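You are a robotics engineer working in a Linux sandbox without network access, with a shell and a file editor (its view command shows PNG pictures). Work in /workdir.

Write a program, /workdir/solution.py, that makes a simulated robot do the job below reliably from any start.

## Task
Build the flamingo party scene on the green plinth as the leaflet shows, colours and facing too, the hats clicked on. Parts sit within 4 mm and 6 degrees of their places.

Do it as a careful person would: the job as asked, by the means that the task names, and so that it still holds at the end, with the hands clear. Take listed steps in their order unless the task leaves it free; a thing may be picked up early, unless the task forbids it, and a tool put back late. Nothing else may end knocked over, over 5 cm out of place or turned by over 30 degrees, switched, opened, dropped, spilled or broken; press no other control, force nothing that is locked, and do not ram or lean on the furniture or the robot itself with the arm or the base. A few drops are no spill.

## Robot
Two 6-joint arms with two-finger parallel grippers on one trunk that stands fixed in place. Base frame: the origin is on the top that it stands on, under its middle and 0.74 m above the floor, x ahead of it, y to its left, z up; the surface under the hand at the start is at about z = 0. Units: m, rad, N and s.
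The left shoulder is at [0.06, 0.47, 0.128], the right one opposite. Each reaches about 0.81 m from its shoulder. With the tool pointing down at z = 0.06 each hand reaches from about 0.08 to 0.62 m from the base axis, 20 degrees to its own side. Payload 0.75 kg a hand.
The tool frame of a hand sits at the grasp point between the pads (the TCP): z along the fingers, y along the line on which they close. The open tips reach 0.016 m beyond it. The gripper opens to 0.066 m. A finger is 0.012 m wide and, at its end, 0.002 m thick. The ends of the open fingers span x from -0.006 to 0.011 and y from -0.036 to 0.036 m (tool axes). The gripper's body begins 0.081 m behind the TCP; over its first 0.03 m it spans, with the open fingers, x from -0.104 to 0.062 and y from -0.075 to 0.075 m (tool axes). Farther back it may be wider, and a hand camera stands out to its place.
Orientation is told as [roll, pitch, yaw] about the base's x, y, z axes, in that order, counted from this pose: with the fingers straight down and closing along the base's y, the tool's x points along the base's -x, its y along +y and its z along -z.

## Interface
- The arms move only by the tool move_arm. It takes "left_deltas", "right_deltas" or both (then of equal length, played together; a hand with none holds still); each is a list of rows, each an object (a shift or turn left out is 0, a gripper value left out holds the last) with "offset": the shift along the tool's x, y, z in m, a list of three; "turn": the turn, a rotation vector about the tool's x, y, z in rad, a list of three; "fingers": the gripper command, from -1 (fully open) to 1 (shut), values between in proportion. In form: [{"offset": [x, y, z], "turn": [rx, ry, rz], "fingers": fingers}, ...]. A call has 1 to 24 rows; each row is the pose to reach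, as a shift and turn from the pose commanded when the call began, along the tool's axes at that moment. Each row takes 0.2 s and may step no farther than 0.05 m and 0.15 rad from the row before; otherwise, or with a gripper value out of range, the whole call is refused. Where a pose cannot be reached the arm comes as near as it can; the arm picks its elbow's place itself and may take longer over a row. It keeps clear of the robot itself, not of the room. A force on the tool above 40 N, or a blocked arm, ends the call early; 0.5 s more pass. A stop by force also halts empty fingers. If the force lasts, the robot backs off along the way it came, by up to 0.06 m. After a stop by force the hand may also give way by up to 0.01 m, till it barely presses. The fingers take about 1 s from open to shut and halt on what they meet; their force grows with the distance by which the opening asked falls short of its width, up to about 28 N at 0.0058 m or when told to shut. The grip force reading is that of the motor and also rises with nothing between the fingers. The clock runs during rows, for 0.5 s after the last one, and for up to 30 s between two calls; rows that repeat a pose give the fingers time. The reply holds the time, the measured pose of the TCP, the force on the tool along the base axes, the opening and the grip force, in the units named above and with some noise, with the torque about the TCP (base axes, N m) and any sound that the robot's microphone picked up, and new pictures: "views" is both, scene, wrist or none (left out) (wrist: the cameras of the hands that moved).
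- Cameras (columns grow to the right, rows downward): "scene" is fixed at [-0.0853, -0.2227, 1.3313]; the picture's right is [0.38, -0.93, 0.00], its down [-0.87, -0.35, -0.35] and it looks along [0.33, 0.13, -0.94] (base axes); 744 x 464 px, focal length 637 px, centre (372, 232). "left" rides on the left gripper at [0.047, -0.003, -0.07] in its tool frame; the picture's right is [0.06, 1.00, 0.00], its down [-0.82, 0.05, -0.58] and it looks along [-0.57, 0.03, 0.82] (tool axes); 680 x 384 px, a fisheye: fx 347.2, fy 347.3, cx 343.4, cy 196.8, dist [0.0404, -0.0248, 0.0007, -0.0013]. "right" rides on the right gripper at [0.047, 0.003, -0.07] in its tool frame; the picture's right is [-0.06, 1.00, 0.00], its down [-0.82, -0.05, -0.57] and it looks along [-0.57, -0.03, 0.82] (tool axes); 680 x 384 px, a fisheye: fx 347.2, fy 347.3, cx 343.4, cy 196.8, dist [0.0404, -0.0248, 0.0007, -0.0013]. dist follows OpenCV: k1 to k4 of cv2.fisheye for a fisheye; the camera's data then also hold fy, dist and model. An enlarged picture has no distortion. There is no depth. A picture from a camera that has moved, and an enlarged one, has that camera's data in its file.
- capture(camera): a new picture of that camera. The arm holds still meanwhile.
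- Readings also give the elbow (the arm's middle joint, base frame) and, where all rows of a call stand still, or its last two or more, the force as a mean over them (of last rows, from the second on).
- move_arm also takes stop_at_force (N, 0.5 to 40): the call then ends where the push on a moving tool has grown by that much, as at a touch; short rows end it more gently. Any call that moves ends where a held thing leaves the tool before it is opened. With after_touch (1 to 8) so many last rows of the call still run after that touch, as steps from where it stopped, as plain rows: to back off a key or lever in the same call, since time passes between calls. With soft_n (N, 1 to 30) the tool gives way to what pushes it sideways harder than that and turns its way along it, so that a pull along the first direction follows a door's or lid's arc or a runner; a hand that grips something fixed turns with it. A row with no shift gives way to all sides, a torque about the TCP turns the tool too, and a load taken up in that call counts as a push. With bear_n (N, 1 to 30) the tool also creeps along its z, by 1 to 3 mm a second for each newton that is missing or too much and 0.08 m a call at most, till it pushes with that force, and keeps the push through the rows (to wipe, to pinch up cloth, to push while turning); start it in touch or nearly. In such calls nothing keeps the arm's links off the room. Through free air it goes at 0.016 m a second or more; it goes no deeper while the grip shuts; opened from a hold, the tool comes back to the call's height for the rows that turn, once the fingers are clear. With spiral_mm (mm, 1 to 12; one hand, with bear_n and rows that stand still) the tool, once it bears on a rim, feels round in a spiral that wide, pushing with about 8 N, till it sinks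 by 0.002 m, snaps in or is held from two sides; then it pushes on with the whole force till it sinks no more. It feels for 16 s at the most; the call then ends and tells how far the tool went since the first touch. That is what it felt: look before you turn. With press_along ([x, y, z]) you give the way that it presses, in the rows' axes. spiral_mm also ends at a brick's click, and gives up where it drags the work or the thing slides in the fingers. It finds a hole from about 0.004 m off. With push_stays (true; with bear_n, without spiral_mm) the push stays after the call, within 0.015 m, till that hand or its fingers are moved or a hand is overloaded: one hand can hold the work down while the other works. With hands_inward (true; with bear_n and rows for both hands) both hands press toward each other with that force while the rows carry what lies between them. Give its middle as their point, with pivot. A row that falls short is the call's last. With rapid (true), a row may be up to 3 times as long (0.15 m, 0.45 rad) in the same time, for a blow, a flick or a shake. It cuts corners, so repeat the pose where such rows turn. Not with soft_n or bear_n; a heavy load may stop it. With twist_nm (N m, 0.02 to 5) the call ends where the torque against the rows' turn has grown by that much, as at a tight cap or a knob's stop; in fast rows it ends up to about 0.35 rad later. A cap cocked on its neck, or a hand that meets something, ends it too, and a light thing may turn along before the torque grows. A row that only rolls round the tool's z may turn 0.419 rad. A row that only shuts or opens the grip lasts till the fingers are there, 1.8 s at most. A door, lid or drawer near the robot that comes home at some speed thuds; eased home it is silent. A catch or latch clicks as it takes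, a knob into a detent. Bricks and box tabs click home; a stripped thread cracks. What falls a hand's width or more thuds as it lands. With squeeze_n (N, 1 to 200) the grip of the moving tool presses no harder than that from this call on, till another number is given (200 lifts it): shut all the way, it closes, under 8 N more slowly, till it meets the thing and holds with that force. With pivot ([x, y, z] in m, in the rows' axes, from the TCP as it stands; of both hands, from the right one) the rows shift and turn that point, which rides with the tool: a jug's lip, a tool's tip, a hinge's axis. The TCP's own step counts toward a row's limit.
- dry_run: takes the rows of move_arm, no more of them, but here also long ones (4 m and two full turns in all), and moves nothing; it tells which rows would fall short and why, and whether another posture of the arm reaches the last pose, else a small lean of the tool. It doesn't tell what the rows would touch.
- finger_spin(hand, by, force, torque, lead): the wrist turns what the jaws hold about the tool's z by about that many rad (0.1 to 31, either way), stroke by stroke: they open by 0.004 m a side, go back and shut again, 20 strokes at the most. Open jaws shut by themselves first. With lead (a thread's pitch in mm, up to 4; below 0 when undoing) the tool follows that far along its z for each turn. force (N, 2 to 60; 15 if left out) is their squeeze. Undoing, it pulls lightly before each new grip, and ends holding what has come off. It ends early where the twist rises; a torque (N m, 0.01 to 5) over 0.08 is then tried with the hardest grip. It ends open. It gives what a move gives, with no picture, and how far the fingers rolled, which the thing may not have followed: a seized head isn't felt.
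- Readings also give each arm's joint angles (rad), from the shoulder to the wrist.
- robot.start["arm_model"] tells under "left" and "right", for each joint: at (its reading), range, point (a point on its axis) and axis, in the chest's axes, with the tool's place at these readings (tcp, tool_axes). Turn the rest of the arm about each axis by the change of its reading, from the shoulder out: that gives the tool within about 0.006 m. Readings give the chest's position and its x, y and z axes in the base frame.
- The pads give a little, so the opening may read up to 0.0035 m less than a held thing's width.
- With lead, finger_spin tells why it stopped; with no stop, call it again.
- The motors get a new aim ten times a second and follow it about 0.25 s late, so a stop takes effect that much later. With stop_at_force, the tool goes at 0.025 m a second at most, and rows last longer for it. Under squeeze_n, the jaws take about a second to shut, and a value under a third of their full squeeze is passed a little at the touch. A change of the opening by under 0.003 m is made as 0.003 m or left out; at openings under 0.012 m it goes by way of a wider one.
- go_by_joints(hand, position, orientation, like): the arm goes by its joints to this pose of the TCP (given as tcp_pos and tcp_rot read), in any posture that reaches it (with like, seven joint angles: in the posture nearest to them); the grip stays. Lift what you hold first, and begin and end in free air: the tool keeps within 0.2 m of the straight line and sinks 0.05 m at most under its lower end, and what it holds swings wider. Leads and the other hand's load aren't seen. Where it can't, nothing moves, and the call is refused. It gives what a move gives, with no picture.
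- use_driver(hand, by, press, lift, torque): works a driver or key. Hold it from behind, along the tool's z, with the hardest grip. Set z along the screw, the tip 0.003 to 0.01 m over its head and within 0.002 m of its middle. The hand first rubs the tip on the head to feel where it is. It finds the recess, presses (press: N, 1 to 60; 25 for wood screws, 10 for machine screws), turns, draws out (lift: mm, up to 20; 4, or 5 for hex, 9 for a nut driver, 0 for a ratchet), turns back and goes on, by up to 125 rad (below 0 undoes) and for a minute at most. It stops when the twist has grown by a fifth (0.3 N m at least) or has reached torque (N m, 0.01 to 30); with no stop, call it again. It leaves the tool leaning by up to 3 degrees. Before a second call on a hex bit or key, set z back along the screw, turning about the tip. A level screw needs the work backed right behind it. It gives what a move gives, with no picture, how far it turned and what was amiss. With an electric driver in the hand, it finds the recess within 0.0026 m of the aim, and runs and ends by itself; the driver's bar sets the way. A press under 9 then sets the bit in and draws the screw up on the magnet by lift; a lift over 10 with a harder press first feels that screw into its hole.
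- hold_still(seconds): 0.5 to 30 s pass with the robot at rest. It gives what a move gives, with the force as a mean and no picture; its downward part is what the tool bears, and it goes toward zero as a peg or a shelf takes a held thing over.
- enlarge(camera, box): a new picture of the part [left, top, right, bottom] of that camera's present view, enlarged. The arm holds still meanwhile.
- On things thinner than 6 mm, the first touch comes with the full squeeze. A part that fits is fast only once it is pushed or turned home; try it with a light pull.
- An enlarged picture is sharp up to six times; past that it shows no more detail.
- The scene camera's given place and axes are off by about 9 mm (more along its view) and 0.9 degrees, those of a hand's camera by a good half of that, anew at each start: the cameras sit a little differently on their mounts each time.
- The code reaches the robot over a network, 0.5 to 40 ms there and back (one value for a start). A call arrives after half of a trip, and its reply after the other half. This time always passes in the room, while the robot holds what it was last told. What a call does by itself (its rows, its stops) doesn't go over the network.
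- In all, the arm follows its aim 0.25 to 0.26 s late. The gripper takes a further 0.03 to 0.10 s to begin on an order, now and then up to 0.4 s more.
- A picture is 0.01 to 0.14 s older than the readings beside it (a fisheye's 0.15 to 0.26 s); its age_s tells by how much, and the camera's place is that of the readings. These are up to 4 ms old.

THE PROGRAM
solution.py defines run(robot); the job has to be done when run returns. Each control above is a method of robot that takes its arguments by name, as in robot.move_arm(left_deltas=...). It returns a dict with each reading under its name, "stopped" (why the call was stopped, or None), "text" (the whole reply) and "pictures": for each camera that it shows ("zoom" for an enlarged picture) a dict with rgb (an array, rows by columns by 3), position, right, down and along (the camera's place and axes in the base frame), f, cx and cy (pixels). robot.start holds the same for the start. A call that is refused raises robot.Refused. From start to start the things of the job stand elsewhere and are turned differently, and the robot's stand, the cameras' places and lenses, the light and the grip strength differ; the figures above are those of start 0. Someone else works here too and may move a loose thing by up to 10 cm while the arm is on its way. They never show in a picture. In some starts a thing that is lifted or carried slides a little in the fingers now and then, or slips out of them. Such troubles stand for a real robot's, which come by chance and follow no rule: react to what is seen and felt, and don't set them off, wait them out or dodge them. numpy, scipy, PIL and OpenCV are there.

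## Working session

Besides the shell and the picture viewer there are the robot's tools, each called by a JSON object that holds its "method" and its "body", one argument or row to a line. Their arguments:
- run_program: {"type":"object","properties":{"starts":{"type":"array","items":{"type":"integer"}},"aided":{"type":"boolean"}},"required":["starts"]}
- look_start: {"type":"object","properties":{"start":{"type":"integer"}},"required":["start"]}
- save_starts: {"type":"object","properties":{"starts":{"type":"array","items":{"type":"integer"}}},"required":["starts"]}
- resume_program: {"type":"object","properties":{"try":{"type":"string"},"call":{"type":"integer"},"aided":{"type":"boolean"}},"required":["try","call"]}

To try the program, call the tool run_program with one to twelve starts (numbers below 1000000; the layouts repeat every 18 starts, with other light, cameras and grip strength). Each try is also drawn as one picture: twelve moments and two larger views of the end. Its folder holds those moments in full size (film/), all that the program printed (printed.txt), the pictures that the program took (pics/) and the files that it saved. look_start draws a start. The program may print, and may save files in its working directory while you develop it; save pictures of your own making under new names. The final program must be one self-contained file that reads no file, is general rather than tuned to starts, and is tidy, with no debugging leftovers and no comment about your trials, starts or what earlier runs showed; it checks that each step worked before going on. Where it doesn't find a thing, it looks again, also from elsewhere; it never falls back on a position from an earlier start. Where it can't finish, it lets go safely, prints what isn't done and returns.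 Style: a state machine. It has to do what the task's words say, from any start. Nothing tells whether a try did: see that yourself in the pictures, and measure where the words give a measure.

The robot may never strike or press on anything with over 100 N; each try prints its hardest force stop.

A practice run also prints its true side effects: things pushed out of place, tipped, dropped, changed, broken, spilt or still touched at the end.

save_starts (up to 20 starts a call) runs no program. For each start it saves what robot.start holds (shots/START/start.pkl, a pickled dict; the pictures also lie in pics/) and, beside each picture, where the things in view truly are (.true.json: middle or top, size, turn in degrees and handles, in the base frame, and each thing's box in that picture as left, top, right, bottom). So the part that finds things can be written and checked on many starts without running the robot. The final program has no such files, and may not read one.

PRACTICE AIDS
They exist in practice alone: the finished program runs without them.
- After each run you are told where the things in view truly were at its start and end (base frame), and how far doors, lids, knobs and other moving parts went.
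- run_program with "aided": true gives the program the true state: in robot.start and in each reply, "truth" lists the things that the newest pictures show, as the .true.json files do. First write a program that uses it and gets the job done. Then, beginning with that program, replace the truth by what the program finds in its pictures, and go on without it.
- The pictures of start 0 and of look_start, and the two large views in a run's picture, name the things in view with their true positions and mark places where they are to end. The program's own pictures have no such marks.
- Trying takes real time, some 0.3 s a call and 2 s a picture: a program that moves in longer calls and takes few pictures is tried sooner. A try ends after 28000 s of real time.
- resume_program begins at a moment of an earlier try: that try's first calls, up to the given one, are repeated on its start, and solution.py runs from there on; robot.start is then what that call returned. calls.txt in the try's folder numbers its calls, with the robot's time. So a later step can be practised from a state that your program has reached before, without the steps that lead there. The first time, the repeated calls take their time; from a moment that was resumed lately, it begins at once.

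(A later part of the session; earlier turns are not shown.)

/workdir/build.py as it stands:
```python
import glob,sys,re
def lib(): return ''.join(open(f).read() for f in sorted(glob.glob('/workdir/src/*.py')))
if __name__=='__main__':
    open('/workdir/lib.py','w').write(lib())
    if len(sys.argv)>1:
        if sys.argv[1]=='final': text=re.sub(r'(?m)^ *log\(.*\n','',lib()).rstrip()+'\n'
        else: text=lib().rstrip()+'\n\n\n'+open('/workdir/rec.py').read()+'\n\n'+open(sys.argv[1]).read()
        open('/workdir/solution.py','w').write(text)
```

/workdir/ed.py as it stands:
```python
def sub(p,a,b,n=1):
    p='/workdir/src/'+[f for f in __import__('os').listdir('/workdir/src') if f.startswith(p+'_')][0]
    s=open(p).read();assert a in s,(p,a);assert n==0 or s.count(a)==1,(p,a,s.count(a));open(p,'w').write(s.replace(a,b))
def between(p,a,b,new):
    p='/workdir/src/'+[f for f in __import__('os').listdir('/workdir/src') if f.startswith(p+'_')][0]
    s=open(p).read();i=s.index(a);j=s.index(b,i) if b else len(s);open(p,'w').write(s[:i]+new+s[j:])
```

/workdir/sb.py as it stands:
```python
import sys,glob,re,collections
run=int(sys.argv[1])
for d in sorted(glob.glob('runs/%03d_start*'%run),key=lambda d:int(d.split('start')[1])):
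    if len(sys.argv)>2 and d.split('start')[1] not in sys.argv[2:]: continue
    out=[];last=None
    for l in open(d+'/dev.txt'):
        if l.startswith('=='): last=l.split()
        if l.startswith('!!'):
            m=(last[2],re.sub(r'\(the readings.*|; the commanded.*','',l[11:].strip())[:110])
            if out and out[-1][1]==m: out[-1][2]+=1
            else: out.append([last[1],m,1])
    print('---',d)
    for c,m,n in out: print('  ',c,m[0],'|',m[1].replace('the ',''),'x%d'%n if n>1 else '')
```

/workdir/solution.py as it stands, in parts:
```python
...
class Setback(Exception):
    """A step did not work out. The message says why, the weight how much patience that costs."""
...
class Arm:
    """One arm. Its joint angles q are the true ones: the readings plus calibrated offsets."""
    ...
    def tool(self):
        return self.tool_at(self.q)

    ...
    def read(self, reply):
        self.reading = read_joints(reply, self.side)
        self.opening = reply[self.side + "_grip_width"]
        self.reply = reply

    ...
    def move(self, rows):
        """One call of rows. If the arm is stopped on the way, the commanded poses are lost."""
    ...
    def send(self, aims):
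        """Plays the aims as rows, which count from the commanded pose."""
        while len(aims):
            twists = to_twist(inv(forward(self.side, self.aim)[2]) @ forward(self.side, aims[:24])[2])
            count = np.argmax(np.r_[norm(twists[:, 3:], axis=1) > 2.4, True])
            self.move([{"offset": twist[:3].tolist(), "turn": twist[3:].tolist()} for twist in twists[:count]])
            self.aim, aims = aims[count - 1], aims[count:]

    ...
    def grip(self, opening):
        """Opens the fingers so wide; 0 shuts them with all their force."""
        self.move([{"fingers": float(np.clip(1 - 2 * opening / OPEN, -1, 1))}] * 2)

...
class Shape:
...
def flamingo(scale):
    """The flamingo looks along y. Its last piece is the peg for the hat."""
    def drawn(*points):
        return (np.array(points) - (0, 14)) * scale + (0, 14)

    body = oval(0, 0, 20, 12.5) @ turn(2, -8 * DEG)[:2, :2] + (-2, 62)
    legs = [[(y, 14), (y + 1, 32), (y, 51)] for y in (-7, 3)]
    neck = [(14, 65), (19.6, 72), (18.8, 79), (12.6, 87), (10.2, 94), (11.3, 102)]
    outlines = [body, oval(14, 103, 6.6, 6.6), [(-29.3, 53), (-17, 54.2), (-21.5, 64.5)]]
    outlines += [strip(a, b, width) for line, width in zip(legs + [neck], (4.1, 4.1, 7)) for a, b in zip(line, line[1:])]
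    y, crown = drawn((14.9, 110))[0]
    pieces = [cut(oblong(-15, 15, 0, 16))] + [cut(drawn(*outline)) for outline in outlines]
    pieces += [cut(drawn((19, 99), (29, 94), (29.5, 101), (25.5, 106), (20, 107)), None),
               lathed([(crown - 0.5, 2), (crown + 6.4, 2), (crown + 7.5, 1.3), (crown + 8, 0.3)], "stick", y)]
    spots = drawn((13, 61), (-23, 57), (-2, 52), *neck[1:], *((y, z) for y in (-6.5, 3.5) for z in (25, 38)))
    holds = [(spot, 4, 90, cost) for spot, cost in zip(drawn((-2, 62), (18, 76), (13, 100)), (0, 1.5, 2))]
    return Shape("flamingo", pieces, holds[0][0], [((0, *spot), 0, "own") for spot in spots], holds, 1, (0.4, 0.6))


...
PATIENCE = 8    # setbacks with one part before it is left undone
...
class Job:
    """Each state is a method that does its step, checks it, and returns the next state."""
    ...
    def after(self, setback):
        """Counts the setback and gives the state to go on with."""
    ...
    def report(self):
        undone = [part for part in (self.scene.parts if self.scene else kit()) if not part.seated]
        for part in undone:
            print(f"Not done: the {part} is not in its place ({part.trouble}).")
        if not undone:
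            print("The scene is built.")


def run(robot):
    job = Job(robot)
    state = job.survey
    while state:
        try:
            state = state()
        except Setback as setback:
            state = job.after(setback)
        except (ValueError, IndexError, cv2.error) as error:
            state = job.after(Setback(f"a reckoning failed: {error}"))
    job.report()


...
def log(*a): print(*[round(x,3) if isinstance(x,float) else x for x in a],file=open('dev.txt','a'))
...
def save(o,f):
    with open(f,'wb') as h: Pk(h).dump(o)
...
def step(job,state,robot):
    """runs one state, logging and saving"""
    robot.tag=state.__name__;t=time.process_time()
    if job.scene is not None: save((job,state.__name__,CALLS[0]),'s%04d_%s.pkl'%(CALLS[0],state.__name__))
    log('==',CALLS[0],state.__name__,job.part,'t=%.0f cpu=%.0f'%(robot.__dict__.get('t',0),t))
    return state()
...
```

```bash
cd /workdir && export OMP_NUM_THREADS=1 OPENBLAS_NUM_THREADS=1 && cat > t.py <<'E'
from ed import *
sub('f','''    return Shape("flamingo", pieces, holds[0][0],''','''    holds += [(drawn((-1.6, 34))[0], 15 * scale, 0, 4)]
    return Shape("flamingo", pieces, holds[0][0],''')
E
python3 t.py; cat > exp/drop.py <<'E'
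START=int(os.getcwd().split('start')[-1].split('_')[0]);DR=np.random.default_rng(START)
PLAN={0:['pink bunch'],1:['orange flamingo'],2:['yellow bunch'],3:['pink flamingo'],4:['purple bunch'],
      5:['teal present','pink short balloon','yellow hat'],6:['blue present','orange short balloon','purple tall balloon'],
      7:['yellow short balloon','teal hat','pink tall balloon'],8:['purple short balloon','yellow hat','yellow tall balloon'],
      9:['teal present','teal hat','orange tall balloon'],10:['blue present','pink short balloon','pale backdrop'],11:['orange flamingo','yellow tall balloon']}[START%12]
JOB=[None];_follow=Arm.follow
def follow(self,*legs,**kw):
    j=JOB[0]
    if j and j.holding and j.grip.arm is self and self.robot.tag=='carry' and str(j.part) in PLAN:
        PLAN.remove(str(j.part));aims=[];send=self.send;self.send=lambda a:aims.extend(a);_follow(self,*legs,**kw);del self.send
        k=[1,int(len(aims)*DR.uniform(.1,.9)),len(aims)][DR.integers(3)];self.send(np.array(aims[:max(k,1)]))
        log('DROP',str(j.part),k,len(aims),1000*self.tool[:3,3])
        self.grip(j.grip.width+.02);self.move([{}]*2);self.grip(0);self.aim=None
        raise Setback('dropped on purpose')
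    _follow(self,*legs,**kw)
Arm.follow=follow
def main(robot):
    job=JOB[0]=Job(robot);state=job.survey
    while state:
        try: state=step(job,state,robot)
        except Setback as s:
            log('!! SETBACK',s);state=job.after(s)
        except (ValueError, IndexError, cv2.error) as e:
            log('!! SETBACK EXC',repr(e),traceback.format_exc());state=job.after(Setback(f"a reckoning failed: {e}"))
        if job.setbacks>25 and state and not job.finishing: state=job.finish
        if not PLAN and state==job.choose and START%12<5 and all(p.seated or p.setbacks>=PATIENCE for p in job.scene.parts if p.setbacks): state=job.finish
    if job.scene: save((job,'choose',CALLS[0]),'s%04d_end.pkl'%CALLS[0]);log('END setbacks %.1f'%job.setbacks)
    job.report()
E
sed -i 's/^    job.report()$/    print([str(p) for p in job.scene.parts if p.setbacks and not p.seated])/' exp/drop.py; python3 build.py exp/drop.py && python3 -c "import ast;ast.parse(open('solution.py').read())" && cp -r src bak/028 && rm -rf runs/021_* runs/024_start*/pics; echo ok
```

```text
ok
```

{"method": "run_program", "body": {
  "starts": [48,49,50,51,52,53,54,55,56,57,58,59],
  "aided": true
}}

```text
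start 48: the program ran to its end; ended at 370 s after 214 calls; force stops 0; side effects: none; picture: runs/028_start48/film.png
truly, at the start (base frame, m): flamingo figure middle [0.427, 0.23, 0.067], turned -90.0 degrees; flamingo figure middle [0.427, 0.15, 0.061], turned -90.0 degrees; balloon bunch middle [0.377, 0.23, 0.03], turned -90.0 degrees; balloon bunch middle [0.377, 0.15, 0.03], turned -90.0 degrees; balloon bunch middle [0.327, 0.19, 0.03], turned -90.0 degrees; backdrop middle [0.477, 0.19, 0.091], turned -90.0 degrees; tall balloon middle [0.426, -0.346, 0.065], turned -90.0 degrees; tall balloon middle [0.468, -0.224, 0.065], turned -90.0 degrees; short balloon middle [0.349, -0.408, 0.007], turned -101.0 degrees; short balloon middle [0.508, -0.355, 0.009], turned 134.0 degrees; tall balloon middle [0.466, -0.304, 0.065], turned -90.0 degrees; tall balloon middle [0.427, -0.264, 0.065], turned -90.0 degrees; short balloon middle [0.428, -0.125, 0.013], turned 74.0 degrees; short balloon middle [0.518, -0.152, 0.01], turned -30.0 degrees; toy present middle [0.276, -0.279, 0.02], turned 69.0 degrees; toy present middle [0.164, -0.18, 0.014], turned -20.0 degrees
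truly, at the end (base frame, m): flamingo figure middle [0.427, 0.23, 0.067], turned -90.0 degrees; flamingo figure middle [0.427, 0.15, 0.061], turned -90.0 degrees; balloon bunch middle [0.377, 0.23, 0.03], turned -90.0 degrees; balloon bunch middle [0.294, -0.045, 0.043], turned 90.0 degrees; balloon bunch middle [0.327, 0.19, 0.03], turned -90.0 degrees; backdrop middle [0.477, 0.19, 0.091], turned -90.0 degrees; tall balloon middle [0.426, -0.347, 0.065], turned -90.0 degrees; tall balloon middle [0.468, -0.223, 0.065], turned -90.0 degrees; short balloon middle [0.349, -0.408, 0.007], turned -101.0 degrees; short balloon middle [0.508, -0.355, 0.009], turned 134.0 degrees; tall balloon middle [0.465, -0.304, 0.065], turned -90.0 degrees; tall balloon middle [0.428, -0.264, 0.065], turned -90.0 degrees; short balloon middle [0.428, -0.125, 0.013], turned 74.0 degrees; short balloon middle [0.518, -0.152, 0.01], turned -30.0 degrees; toy present middle [0.266, -0.029, 0.026], turned 90.0 degrees; toy present middle [0.265, -0.063, 0.026], turned 0.0 degrees
[]

start 49: the program ran to its end; ended at 1154 s after 592 calls; force stops 0; side effects: none; picture: runs/028_start49/film.png
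truly, at the start (base frame, m): flamingo figure middle [0.377, 0.23, 0.067], turned -90.0 degrees; flamingo figure middle [0.377, 0.15, 0.061], turned -90.0 degrees; balloon bunch middle [0.327, 0.23, 0.03], turned -90.0 degrees; balloon bunch middle [0.327, 0.15, 0.03], turned -90.0 degrees; balloon bunch middle [0.277, 0.19, 0.03], turned -90.0 degrees; backdrop middle [0.427, 0.19, 0.091], turned -90.0 degrees; tall balloon middle [0.377, -0.346, 0.065], turned -90.0 degrees; tall balloon middle [0.418, -0.224, 0.065], turned -90.0 degrees; short balloon middle [0.332, -0.305, 0.045], turned -90.0 degrees; short balloon middle [0.313, -0.289, 0.029], turned -162.0 degrees; tall balloon middle [0.416, -0.304, 0.065], turned -90.0 degrees; tall balloon middle [0.378, -0.264, 0.065], turned -90.0 degrees; short balloon middle [0.45, -0.174, 0.011], turned -111.0 degrees; short balloon middle [0.428, -0.121, 0.013], turned 28.0 degrees; toy present middle [0.243, -0.452, 0.014], turned 163.0 degrees; toy present middle [0.176, -0.073, 0.02], turned 19.0 degrees
truly, at the end (base frame, m): flamingo figure middle [0.377, 0.23, 0.067], turned -90.0 degrees; flamingo figure middle [0.275, -0.035, 0.042], turned 87.0 degrees; balloon bunch middle [0.216, 0.019, 0.034], turned -91.0 degrees; balloon bunch middle [0.244, -0.043, 0.034], turned -91.0 degrees; balloon bunch middle [0.216, -0.105, 0.034], turned -90.0 degrees; backdrop middle [0.427, 0.19, 0.091], turned -90.0 degrees; tall balloon middle [0.375, -0.347, 0.065], turned -90.0 degrees; tall balloon middle [0.419, -0.222, 0.065], turned -90.0 degrees; short balloon middle [0.259, 0.037, 0.049], turned -45.0 degrees; short balloon middle [0.237, 0.065, 0.049], turned -82.0 degrees; tall balloon middle [0.415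, -0.303, 0.065], turned -90.0 degrees; tall balloon middle [0.379, -0.263, 0.065], turned -90.0 degrees; short balloon middle [0.259, -0.125, 0.049], turned 43.0 degrees; short balloon middle [0.234, -0.154, 0.049], turned 100.0 degrees; toy present middle [0.215, -0.027, 0.026], turned -90.0 degrees; toy present middle [0.216, -0.06, 0.026], turned -1.0 degrees
['orange flamingo']

start 50: the program ran to its end; ended at 371 s after 206 calls; force stops 0; side effects: none; picture: runs/028_start50/film.png
truly, at the start (base frame, m): flamingo figure middle [0.427, 0.23, 0.067], turned -90.0 degrees; flamingo figure middle [0.427, 0.15, 0.061], turned -90.0 degrees; balloon bunch middle [0.377, 0.23, 0.03], turned -90.0 degrees; balloon bunch middle [0.377, 0.15, 0.03], turned -90.0 degrees; balloon bunch middle [0.327, 0.19, 0.03], turned -90.0 degrees; backdrop middle [0.477, 0.19, 0.091], turned -90.0 degrees; tall balloon middle [0.426, -0.346, 0.065], turned -90.0 degrees; tall balloon middle [0.467, -0.224, 0.065], turned -90.0 degrees; short balloon middle [0.326, -0.307, 0.025], turned -59.0 degrees; short balloon middle [0.504, -0.286, 0.013], turned 11.0 degrees; tall balloon middle [0.466, -0.304, 0.065], turned -90.0 degrees; tall balloon middle [0.427, -0.264, 0.065], turned -90.0 degrees; short balloon middle [0.47, -0.073, 0.013], turned 83.0 degrees; short balloon middle [0.425, 0.033, 0.013], turned -116.0 degrees; toy present middle [0.278, -0.361, 0.02], turned 76.0 degrees; toy present middle [0.213, 0.09, 0.02], turned -105.0 degrees
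truly, at the end (base frame, m): flamingo figure middle [0.427, 0.23, 0.067], turned -90.0 degrees; flamingo figure middle [0.427, 0.15, 0.061], turned -90.0 degrees; balloon bunch middle [0.266, 0.018, 0.034], turned -90.0 degrees; balloon bunch middle [0.294, -0.044, 0.034], turned -90.0 degrees; balloon bunch middle [0.327, 0.19, 0.03], turned -90.0 degrees; backdrop middle [0.477, 0.19, 0.091], turned -90.0 degrees; tall balloon middle [0.426, -0.347, 0.065], turned -90.0 degrees; tall balloon middle [0.468, -0.223, 0.065], turned -90.0 degrees; short balloon middle [0.325, -0.307, 0.025], turned -59.0 degrees; short balloon middle [0.504, -0.286, 0.013], turned 11.0 degrees; tall balloon middle [0.465, -0.303, 0.065], turned -90.0 degrees; tall balloon middle [0.428, -0.263, 0.065], turned -90.0 degrees; short balloon middle [0.47, -0.073, 0.013], turned 83.0 degrees; short balloon middle [0.425, 0.033, 0.013], turned -116.0 degrees; toy present middle [0.266, -0.027, 0.026], turned -180.0 degrees; toy present middle [0.266, -0.061, 0.026], turned -91.0 degrees
[]

start 51: the program ran to its end; ended at 1183 s after 615 calls; force stops 0; side effects: none; picture: runs/028_start51/film.png
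truly, at the start (base frame, m): flamingo figure middle [0.427, 0.23, 0.067], turned -90.0 degrees; flamingo figure middle [0.427, 0.15, 0.061], turned -90.0 degrees; balloon bunch middle [0.377, 0.23, 0.03], turned -90.0 degrees; balloon bunch middle [0.377, 0.15, 0.03], turned -90.0 degrees; balloon bunch middle [0.327, 0.19, 0.03], turned -90.0 degrees; backdrop middle [0.477, 0.19, 0.091], turned -90.0 degrees; tall balloon middle [0.427, -0.346, 0.065], turned -90.0 degrees; tall balloon middle [0.468, -0.223, 0.065], turned -90.0 degrees; short balloon middle [0.382, -0.305, 0.045], turned -90.0 degrees; short balloon middle [0.302, -0.252, 0.013], turned -15.0 degrees; tall balloon middle [0.466, -0.304, 0.065], turned -90.0 degrees; tall balloon middle [0.428, -0.264, 0.065], turned -90.0 degrees; short balloon middle [0.495, -0.174, 0.013], turned 16.0 degrees; short balloon middle [0.387, -0.167, 0.013], turned -55.0 degrees; toy present middle [0.214, -0.4, 0.014], turned -102.0 degrees; toy present middle [0.113, -0.17, 0.014], turned -135.0 degrees
truly, at the end (base frame, m): flamingo figure middle [0.325, 0.071, 0.047], turned 88.0 degrees; flamingo figure middle [0.324, -0.078, 0.065], turned 90.0 degrees; balloon bunch middle [0.266, 0.018, 0.034], turned -90.0 degrees; balloon bunch middle [0.294, -0.044, 0.034], turned -90.0 degrees; balloon bunch middle [0.265, -0.106, 0.034], turned -90.0 degrees; backdrop middle [0.477, 0.19, 0.091], turned -90.0 degrees; tall balloon middle [0.425, -0.347, 0.065], turned -90.0 degrees; tall balloon middle [0.469, -0.222, 0.065], turned -90.0 degrees; short balloon middle [0.309, 0.036, 0.049], turned -61.0 degrees; short balloon middle [0.286, 0.066, 0.049], turned 103.0 degrees; tall balloon middle [0.465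, -0.303, 0.065], turned -90.0 degrees; tall balloon middle [0.429, -0.262, 0.065], turned -89.0 degrees; short balloon middle [0.309, -0.128, 0.049], turned 156.0 degrees; short balloon middle [0.285, -0.154, 0.049], turned -75.0 degrees; toy present middle [0.265, -0.028, 0.026], turned 1.0 degrees; toy present middle [0.265, -0.061, 0.026], turned -91.0 degrees
['pink flamingo']

start 52: the program ran to its end; ended at 440 s after 247 calls; force stops 0; side effects: none; picture: runs/028_start52/film.png
truly, at the start (base frame, m): flamingo figure middle [0.377, 0.23, 0.067], turned -90.0 degrees; flamingo figure middle [0.377, 0.15, 0.061], turned -90.0 degrees; balloon bunch middle [0.327, 0.23, 0.03], turned -90.0 degrees; balloon bunch middle [0.327, 0.15, 0.03], turned -90.0 degrees; balloon bunch middle [0.277, 0.19, 0.03], turned -90.0 degrees; backdrop middle [0.427, 0.19, 0.091], turned -90.0 degrees; tall balloon middle [0.377, -0.346, 0.065], turned -90.0 degrees; tall balloon middle [0.417, -0.224, 0.065], turned -90.0 degrees; short balloon middle [0.459, -0.391, 0.007], turned 160.0 degrees; short balloon middle [0.31, -0.308, 0.029], turned 162.0 degrees; tall balloon middle [0.416, -0.304, 0.065], turned -90.0 degrees; tall balloon middle [0.378, -0.264, 0.065], turned -90.0 degrees; short balloon middle [0.393, -0.191, 0.013], turned -44.0 degrees; short balloon middle [0.404, -0.138, 0.013], turned 146.0 degrees; toy present middle [0.232, -0.303, 0.02], turned 158.0 degrees; toy present middle [0.178, -0.227, 0.02], turned 115.0 degrees
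truly, at the end (base frame, m): flamingo figure middle [0.377, 0.23, 0.067], turned -90.0 degrees; flamingo figure middle [0.377, 0.15, 0.061], turned -90.0 degrees; balloon bunch middle [0.216, 0.018, 0.034], turned -91.0 degrees; balloon bunch middle [0.244, -0.045, 0.034], turned -90.0 degrees; balloon bunch middle [0.216, -0.107, 0.034], turned -90.0 degrees; backdrop middle [0.427, 0.19, 0.091], turned -90.0 degrees; tall balloon middle [0.376, -0.346, 0.065], turned -90.0 degrees; tall balloon middle [0.418, -0.223, 0.065], turned -90.0 degrees; short balloon middle [0.459, -0.391, 0.007], turned 160.0 degrees; short balloon middle [0.31, -0.308, 0.029], turned 161.0 degrees; tall balloon middle [0.415, -0.303, 0.065], turned -90.0 degrees; tall balloon middle [0.378, -0.263, 0.065], turned -90.0 degrees; short balloon middle [0.393, -0.191, 0.013], turned -43.0 degrees; short balloon middle [0.404, -0.138, 0.013], turned 146.0 degrees; toy present middle [0.216, -0.028, 0.026], turned 178.0 degrees; toy present middle [0.216, -0.062, 0.026], turned 178.0 degrees
[]

start 53: the program ran to its end; ended at 1737 s after 935 calls; force stops 0; side effects: none; picture: runs/028_start53/film.png
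truly, at the start (base frame, m): flamingo figure middle [0.427, 0.23, 0.067], turned -90.0 degrees; flamingo figure middle [0.427, 0.15, 0.061], turned -90.0 degrees; balloon bunch middle [0.377, 0.23, 0.03], turned -90.0 degrees; balloon bunch middle [0.377, 0.15, 0.03], turned -90.0 degrees; balloon bunch middle [0.327, 0.19, 0.03], turned -90.0 degrees; backdrop middle [0.477, 0.19, 0.091], turned -90.0 degrees; tall balloon middle [0.426, -0.346, 0.065], turned -90.0 degrees; tall balloon middle [0.468, -0.224, 0.065], turned -90.0 degrees; short balloon middle [0.351, -0.383, 0.009], turned -71.0 degrees; short balloon middle [0.306, -0.283, 0.013], turned 170.0 degrees; tall balloon middle [0.466, -0.304, 0.065], turned -90.0 degrees; tall balloon middle [0.427, -0.264, 0.065], turned -90.0 degrees; short balloon middle [0.458, 0.03, 0.013], turned -55.0 degrees; short balloon middle [0.382, -0.225, 0.045], turned -90.0 degrees; toy present middle [0.297, -0.402, 0.014], turned -49.0 degrees; toy present middle [0.145, -0.176, 0.014], turned -111.0 degrees
truly, at the end (base frame, m): flamingo figure middle [0.322, -0.008, 0.071], turned -90.0 degrees; flamingo figure middle [0.323, -0.078, 0.065], turned 90.0 degrees; balloon bunch middle [0.265, 0.018, 0.034], turned -90.0 degrees; balloon bunch middle [0.293, -0.045, 0.034], turned -90.0 degrees; balloon bunch middle [0.265, -0.106, 0.034], turned -90.0 degrees; backdrop middle [0.359, -0.044, 0.095], turned -90.0 degrees; tall balloon middle [0.355, 0.038, 0.069], turned -40.0 degrees; tall balloon middle [0.333, 0.071, 0.069], turned -15.0 degrees; short balloon middle [0.311, 0.038, 0.049], turned -169.0 degrees; short balloon middle [0.284, 0.067, 0.049], turned 47.0 degrees; tall balloon middle [0.354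, -0.132, 0.069], turned -75.0 degrees; tall balloon middle [0.33, -0.156, 0.069], turned -75.0 degrees; short balloon middle [0.31, -0.128, 0.049], turned 82.0 degrees; short balloon middle [0.283, -0.156, 0.049], turned -90.0 degrees; toy present middle [0.265, -0.028, 0.026], turned 91.0 degrees; toy present middle [0.265, -0.061, 0.026], turned -89.0 degrees
[]

start 54: the program ran to its end; ended at 1530 s after 769 calls; force stops 0; side effects: none; picture: runs/028_start54/film.png
truly, at the start (base frame, m): flamingo figure middle [0.427, 0.23, 0.067], turned -90.0 degrees; flamingo figure middle [0.427, 0.15, 0.061], turned -90.0 degrees; balloon bunch middle [0.377, 0.23, 0.03], turned -90.0 degrees; balloon bunch middle [0.377, 0.15, 0.03], turned -90.0 degrees; balloon bunch middle [0.327, 0.19, 0.03], turned -90.0 degrees; backdrop middle [0.477, 0.19, 0.091], turned -90.0 degrees; tall balloon middle [0.426, -0.346, 0.065], turned -90.0 degrees; tall balloon middle [0.467, -0.224, 0.065], turned -90.0 degrees; short balloon middle [0.394, -0.36, 0.026], turned -59.0 degrees; short balloon middle [0.484, -0.373, 0.011], turned 122.0 degrees; tall balloon middle [0.466, -0.304, 0.065], turned -90.0 degrees; tall balloon middle [0.427, -0.264, 0.065], turned -90.0 degrees; short balloon middle [0.315, -0.21, 0.013], turned 158.0 degrees; short balloon middle [0.433, -0.148, 0.013], turned -61.0 degrees; toy present middle [0.239, -0.387, 0.014], turned 92.0 degrees; toy present middle [0.234, -0.215, 0.02], turned 71.0 degrees
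truly, at the end (base frame, m): flamingo figure middle [0.323, -0.008, 0.071], turned -90.0 degrees; flamingo figure middle [0.322, -0.078, 0.065], turned 90.0 degrees; balloon bunch middle [0.265, 0.018, 0.034], turned -90.0 degrees; balloon bunch middle [0.293, -0.044, 0.034], turned -90.0 degrees; balloon bunch middle [0.264, -0.106, 0.034], turned -90.0 degrees; backdrop middle [0.359, -0.044, 0.095], turned -90.0 degrees; tall balloon middle [0.358, 0.043, 0.068], turned -52.0 degrees; tall balloon middle [0.331, 0.067, 0.069], turned -151.0 degrees; short balloon middle [0.309, 0.038, 0.049], turned -21.0 degrees; short balloon middle [0.562, -0.338, 0.007], turned -57.0 degrees; tall balloon middle [0.354, -0.132, 0.069], turned -75.0 degrees; tall balloon middle [0.332, -0.159, 0.069], turned -76.0 degrees; short balloon middle [0.307, -0.125, 0.049], turned 44.0 degrees; short balloon middle [0.286, -0.154, 0.049], turned 111.0 degrees; toy present middle [0.264, -0.027, 0.026], turned 180.0 degrees; toy present middle [0.264, -0.061, 0.026], turned 179.0 degrees
['orange short balloon']

start 55: the program ran to its end; ended at 1502 s after 783 calls; force stops 0; side effects: none; picture: runs/028_start55/film.png
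truly, at the start (base frame, m): flamingo figure middle [0.427, 0.23, 0.067], turned -90.0 degrees; flamingo figure middle [0.427, 0.15, 0.061], turned -90.0 degrees; balloon bunch middle [0.377, 0.23, 0.03], turned -90.0 degrees; balloon bunch middle [0.377, 0.15, 0.03], turned -90.0 degrees; balloon bunch middle [0.327, 0.19, 0.03], turned -90.0 degrees; backdrop middle [0.477, 0.19, 0.091], turned -90.0 degrees; tall balloon middle [0.426, -0.346, 0.065], turned -90.0 degrees; tall balloon middle [0.468, -0.224, 0.065], turned -90.0 degrees; short balloon middle [0.421, -0.385, 0.007], turned 81.0 degrees; short balloon middle [0.33, -0.305, 0.027], turned -51.0 degrees; tall balloon middle [0.466, -0.304, 0.065], turned -90.0 degrees; tall balloon middle [0.427, -0.264, 0.065], turned -90.0 degrees; short balloon middle [0.424, -0.17, 0.013], turned 35.0 degrees; short balloon middle [0.514, -0.083, 0.011], turned -119.0 degrees; toy present middle [0.214, -0.357, 0.02], turned -32.0 degrees; toy present middle [0.289, -0.194, 0.02], turned -26.0 degrees
truly, at the end (base frame, m): flamingo figure middle [0.321, -0.009, 0.071], turned -90.0 degrees; flamingo figure middle [0.325, -0.078, 0.065], turned 90.0 degrees; balloon bunch middle [0.265, 0.018, 0.034], turned -90.0 degrees; balloon bunch middle [0.293, -0.045, 0.034], turned -90.0 degrees; balloon bunch middle [0.265, -0.107, 0.034], turned -90.0 degrees; backdrop middle [0.358, -0.045, 0.095], turned -90.0 degrees; tall balloon middle [0.358, 0.04, 0.069], turned -99.0 degrees; tall balloon middle [0.33, 0.067, 0.069], turned -103.0 degrees; short balloon middle [0.311, 0.036, 0.049], turned -179.0 degrees; short balloon middle [0.284, 0.064, 0.049], turned -87.0 degrees; tall balloon middle [0.355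, -0.133, 0.069], turned -75.0 degrees; tall balloon middle [0.33, -0.157, 0.069], turned -75.0 degrees; short balloon middle [0.31, -0.129, 0.049], turned 135.0 degrees; short balloon middle [0.284, -0.154, 0.049], turned 86.0 degrees; toy present middle [0.265, -0.028, 0.026], turned 0.0 degrees; toy present middle [0.264, -0.062, 0.026], turned 0.0 degrees
[]

start 56: the program ran to its end; ended at 1491 s after 825 calls; force stops 0; side effects: none; picture: runs/028_start56/film.png
truly, at the start (base frame, m): flamingo figure middle [0.427, 0.23, 0.067], turned -90.0 degrees; flamingo figure middle [0.427, 0.15, 0.061], turned -90.0 degrees; balloon bunch middle [0.377, 0.23, 0.03], turned -90.0 degrees; balloon bunch middle [0.377, 0.15, 0.03], turned -90.0 degrees; balloon bunch middle [0.327, 0.19, 0.03], turned -90.0 degrees; backdrop middle [0.477, 0.19, 0.091], turned -90.0 degrees; tall balloon middle [0.427, -0.346, 0.065], turned -90.0 degrees; tall balloon middle [0.468, -0.223, 0.065], turned -90.0 degrees; short balloon middle [0.519, -0.308, 0.009], turned 18.0 degrees; short balloon middle [0.371, -0.415, 0.007], turned -83.0 degrees; tall balloon middle [0.466, -0.304, 0.065], turned -90.0 degrees; tall balloon middle [0.428, -0.264, 0.065], turned -90.0 degrees; short balloon middle [0.444, -0.118, 0.013], turned 137.0 degrees; short balloon middle [0.49, 0.005, 0.013], turned -26.0 degrees; toy present middle [0.302, -0.318, 0.02], turned -111.0 degrees; toy present middle [0.115, -0.157, 0.014], turned 80.0 degrees
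truly, at the end (base frame, m): flamingo figure middle [0.318, -0.01, 0.071], turned -90.0 degrees; flamingo figure middle [0.32, -0.08, 0.065], turned 90.0 degrees; balloon bunch middle [0.262, 0.016, 0.034], turned -90.0 degrees; balloon bunch middle [0.291, -0.047, 0.034], turned -90.0 degrees; balloon bunch middle [0.263, -0.109, 0.034], turned -90.0 degrees; backdrop middle [0.353, -0.046, 0.095], turned -90.0 degrees; tall balloon middle [0.353, 0.036, 0.069], turned -120.0 degrees; tall balloon middle [0.332, 0.063, 0.069], turned -106.0 degrees; short balloon middle [0.306, 0.037, 0.049], turned -165.0 degrees; short balloon middle [0.282, 0.065, 0.049], turned -2.0 degrees; tall balloon middle [0.356, -0.13, 0.068], turned -75.0 degrees; tall balloon middle [0.328, -0.159, 0.069], turned -75.0 degrees; short balloon middle [0.308, -0.127, 0.049], turned 75.0 degrees; short balloon middle [0.281, -0.155, 0.049], turned 135.0 degrees; toy present middle [0.263, -0.03, 0.026], turned -89.0 degrees; toy present middle [0.263, -0.063, 0.026], turned 90.0 degrees
[]

start 57: the program ran to its end; ended at 1687 s after 872 calls; force stops 0; side effects: none; picture: runs/028_start57/film.png
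truly, at the start (base frame, m): flamingo figure middle [0.427, 0.23, 0.067], turned -90.0 degrees; flamingo figure middle [0.427, 0.15, 0.061], turned -90.0 degrees; balloon bunch middle [0.377, 0.23, 0.03], turned -90.0 degrees; balloon bunch middle [0.377, 0.15, 0.03], turned -90.0 degrees; balloon bunch middle [0.327, 0.19, 0.03], turned -90.0 degrees; backdrop middle [0.477, 0.19, 0.091], turned -90.0 degrees; tall balloon middle [0.427, -0.346, 0.065], turned -90.0 degrees; tall balloon middle [0.468, -0.223, 0.065], turned -90.0 degrees; short balloon middle [0.523, -0.395, 0.007], turned 104.0 degrees; short balloon middle [0.35, -0.385, 0.007], turned -79.0 degrees; tall balloon middle [0.466, -0.304, 0.065], turned -90.0 degrees; tall balloon middle [0.428, -0.264, 0.065], turned -90.0 degrees; short balloon middle [0.465, -0.065, 0.013], turned -32.0 degrees; short balloon middle [0.407, -0.149, 0.013], turned -29.0 degrees; toy present middle [0.261, -0.391, 0.008], turned -4.0 degrees; toy present middle [0.185, -0.173, 0.014], turned 91.0 degrees
truly, at the end (base frame, m): flamingo figure middle [0.323, -0.009, 0.071], turned -90.0 degrees; flamingo figure middle [0.324, -0.078, 0.065], turned 90.0 degrees; balloon bunch middle [0.265, 0.018, 0.034], turned -91.0 degrees; balloon bunch middle [0.293, -0.044, 0.034], turned -90.0 degrees; balloon bunch middle [0.265, -0.106, 0.034], turned -90.0 degrees; backdrop middle [0.354, -0.044, 0.095], turned -90.0 degrees; tall balloon middle [0.355, 0.038, 0.069], turned -84.0 degrees; tall balloon middle [0.333, 0.064, 0.069], turned -139.0 degrees; short balloon middle [0.308, 0.036, 0.049], turned -159.0 degrees; short balloon middle [0.285, 0.065, 0.049], turned 124.0 degrees; tall balloon middle [0.355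, -0.132, 0.069], turned -3.0 degrees; tall balloon middle [0.332, -0.16, 0.069], turned -75.0 degrees; short balloon middle [0.307, -0.127, 0.049], turned 174.0 degrees; short balloon middle [0.283, -0.155, 0.049], turned 105.0 degrees; toy present middle [0.264, -0.028, 0.026], turned -91.0 degrees; toy present middle [0.265, -0.062, 0.026], turned 89.0 degrees
['teal hat']

start 58: the program ran to its end; ended at 1686 s after 896 calls; force stops 0; side effects: none; picture: runs/028_start58/film.png
truly, at the start (base frame, m): flamingo figure middle [0.427, 0.23, 0.067], turned -90.0 degrees; flamingo figure middle [0.427, 0.15, 0.061], turned -90.0 degrees; balloon bunch middle [0.377, 0.23, 0.03], turned -90.0 degrees; balloon bunch middle [0.377, 0.15, 0.03], turned -90.0 degrees; balloon bunch middle [0.327, 0.19, 0.03], turned -90.0 degrees; backdrop middle [0.477, 0.19, 0.091], turned -90.0 degrees; tall balloon middle [0.427, -0.346, 0.065], turned -90.0 degrees; tall balloon middle [0.468, -0.223, 0.065], turned -90.0 degrees; short balloon middle [0.5, -0.369, 0.009], turned -31.0 degrees; short balloon middle [0.34, -0.377, 0.01], turned 72.0 degrees; tall balloon middle [0.466, -0.304, 0.065], turned -90.0 degrees; tall balloon middle [0.428, -0.264, 0.065], turned -90.0 degrees; short balloon middle [0.321, -0.234, 0.023], turned 136.0 degrees; short balloon middle [0.416, 0.024, 0.013], turned -128.0 degrees; toy present middle [0.221, -0.329, 0.02], turned 26.0 degrees; toy present middle [0.221, -0.2, 0.02], turned -114.0 degrees
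truly, at the end (base frame, m): flamingo figure middle [0.323, -0.008, 0.071], turned -90.0 degrees; flamingo figure middle [0.322, -0.078, 0.065], turned 90.0 degrees; balloon bunch middle [0.265, 0.018, 0.034], turned -91.0 degrees; balloon bunch middle [0.293, -0.044, 0.034], turned -91.0 degrees; balloon bunch middle [0.264, -0.107, 0.034], turned -90.0 degrees; backdrop middle [0.472, -0.053, 0.008], turned -179.0 degrees; tall balloon middle [0.355, 0.038, 0.069], turned -58.0 degrees; tall balloon middle [0.334, 0.07, 0.069], turned -2.0 degrees; short balloon middle [0.307, 0.038, 0.049], turned 53.0 degrees; short balloon middle [0.284, 0.067, 0.049], turned 84.0 degrees; tall balloon middle [0.354, -0.127, 0.069], turned -76.0 degrees; tall balloon middle [0.332, -0.16, 0.069], turned -75.0 degrees; short balloon middle [0.308, -0.128, 0.049], turned -135.0 degrees; short balloon middle [0.283, -0.153, 0.049], turned 60.0 degrees; toy present middle [0.265, -0.028, 0.026], turned 90.0 degrees; toy present middle [0.264, -0.062, 0.026], turned -91.0 degrees
['pale backdrop']

start 59: the program ran to its end; ended at 1906 s after 1005 calls; force stops 0; side effects: none; picture: runs/028_start59/film.png
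truly, at the start (base frame, m): flamingo figure middle [0.427, 0.23, 0.067], turned -90.0 degrees; flamingo figure middle [0.427, 0.15, 0.061], turned -90.0 degrees; balloon bunch middle [0.377, 0.23, 0.03], turned -90.0 degrees; balloon bunch middle [0.377, 0.15, 0.03], turned -90.0 degrees; balloon bunch middle [0.327, 0.19, 0.03], turned -90.0 degrees; backdrop middle [0.477, 0.19, 0.091], turned -90.0 degrees; tall balloon middle [0.427, -0.346, 0.065], turned -90.0 degrees; tall balloon middle [0.468, -0.223, 0.065], turned -90.0 degrees; short balloon middle [0.505, -0.356, 0.012], turned 177.0 degrees; short balloon middle [0.302, -0.266, 0.013], turned 164.0 degrees; tall balloon middle [0.466, -0.304, 0.065], turned -90.0 degrees; tall balloon middle [0.428, -0.264, 0.065], turned -90.0 degrees; short balloon middle [0.342, -0.265, 0.045], turned -90.0 degrees; short balloon middle [0.46, 0.026, 0.013], turned -59.0 degrees; toy present middle [0.291, -0.408, 0.014], turned 65.0 degrees; toy present middle [0.282, -0.195, 0.02], turned -124.0 degrees
truly, at the end (base frame, m): flamingo figure middle [0.125, 0.164, 0.023], turned -90.0 degrees; flamingo figure middle [0.32, -0.061, 0.045], turned 90.0 degrees; balloon bunch middle [0.262, 0.014, 0.034], turned -90.0 degrees; balloon bunch middle [0.29, -0.049, 0.034], turned -90.0 degrees; balloon bunch middle [0.262, -0.11, 0.034], turned -90.0 degrees; backdrop middle [0.352, -0.048, 0.095], turned -90.0 degrees; tall balloon middle [0.355, 0.037, 0.069], turned -44.0 degrees; tall balloon middle [0.331, 0.067, 0.069], turned 18.0 degrees; short balloon middle [0.305, 0.033, 0.049], turned -43.0 degrees; short balloon middle [0.281, 0.06, 0.049], turned 51.0 degrees; tall balloon middle [0.352, -0.136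, 0.069], turned -75.0 degrees; tall balloon middle [0.33, -0.163, 0.069], turned -75.0 degrees; short balloon middle [0.307, -0.131, 0.049], turned -62.0 degrees; short balloon middle [0.281, -0.159, 0.049], turned 91.0 degrees; toy present middle [0.262, -0.031, 0.026], turned 179.0 degrees; toy present middle [0.262, -0.065, 0.026], turned -91.0 degrees
['orange flamingo', 'pink flamingo']
```

```bash
cd /workdir
grep -H DROP runs/028_*/dev.txt | sed 's/runs.028_//;s/.dev.txt:DROP//' | tr -s ' ' | tr '\n' ';'; echo; python3 sb.py 28 | grep -v "on purpose\|is not in hand\|did not find its way" | cut -c1-110
```

```text
start48 pink bunch 5 13 [296.12 -44.32 104.16];start49 orange flamingo 35 35 [275.48 -59.11 109.9 ];start50 yellow bunch 14 14 [271.41 14.27 72.16];start51 pink flamingo 15 15 [327.07 -28.17 139.71];start52 purple bunch 1 15 [294.91 146.73 94.74];start53 teal present 18 18 [262.03 -22.74 71.61];start53 pink short balloon 41 41 [310. 32.64 104.63];start53 yellow hat 26 31 [313.65 -16.69 170.8 ];start54 blue present 1 12 [ 246.59 -172.87 93.64];start54 orange short balloon 6 40 [ 473.59 -337.78 191.01];start54 purple tall balloon 22 22 [352.22 43.72 143.62];start55 yellow short balloon 25 25 [ 317.03 -131.5 104.94];start55 teal hat 41 41 [313.99 -64.79 142.15];start55 pink tall balloon 3 12 [ 357.93 -187.77 165.02];start56 purple short balloon 20 30 [ 297.81 -174.07 164.69];start56 yellow hat 1 25 [177.6 118.79 57.22];start56 yellow tall balloon 1 25 [ 467.27 -190.8 165.47];start57 teal present 38 38 [265.11 -24.7 70.94];start57 teal hat 23 31 [316.78 -70.78 169.82];start57 orange tall balloon 1 15 [ 468.01 -269.53 170.18];start58 blue present 4 12 [268.04 -61.42 104.81];start58 pink short balloon 32 32 [302.22 33.73 103.29];start58 pale backdrop 6 26 [407.71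 93.73 362.98];start59 orange flamingo 35 35 [320.15 -62.48 128.74];start59 yellow tall balloon 24 24 [328.18 65.22 142.96];
--- runs/028_start48
   155 locate | pink bunch is not where it was 
   183 insert | pink bunch stuck on its way in 
--- runs/028_start49
   421 locate | orange flamingo is not where it was 
   428 search | orange flamingo was not found x2
--- runs/028_start50
   181 measure | yellow bunch has moved in fingers 
--- runs/028_start51
   439 locate | pink flamingo is not where it was x4
   543 search | pink flamingo was not found 
--- runs/028_start52
--- runs/028_start53
   89 locate | teal present is not where it was 
   526 locate | yellow hat is not where it was 
   584 locate | yellow hat is not where it was 
   659 locate | yellow hat is not where it was 
--- runs/028_start54
   129 locate | blue present is not where it was 
   375 locate | orange short balloon is not where it was 
   391 plan | there is no way to take hold of orange short balloon x5
--- runs/028_start55
   682 locate | pink tall balloon is not where it was 
--- runs/028_start56
   339 locate | purple short balloon is not where it was 
   509 locate | yellow hat is not where it was 
--- runs/028_start57
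   521 locate | teal hat is not where it was 
   529 search | teal hat was not found x2
   756 locate | orange tall balloon is not where it was 
--- runs/028_start58
   126 locate | blue present is not where it was 
   735 locate | pale backdrop is not where it was 
   742 search | pale backdrop was not found x2
--- runs/028_start59
   421 locate | orange flamingo is not where it was x3
   538 search | orange flamingo was not found x2
   731 measure | pink flamingo has moved in fingers 
   735 carry | there is no room to bring pink flamingo to its seat x7
```

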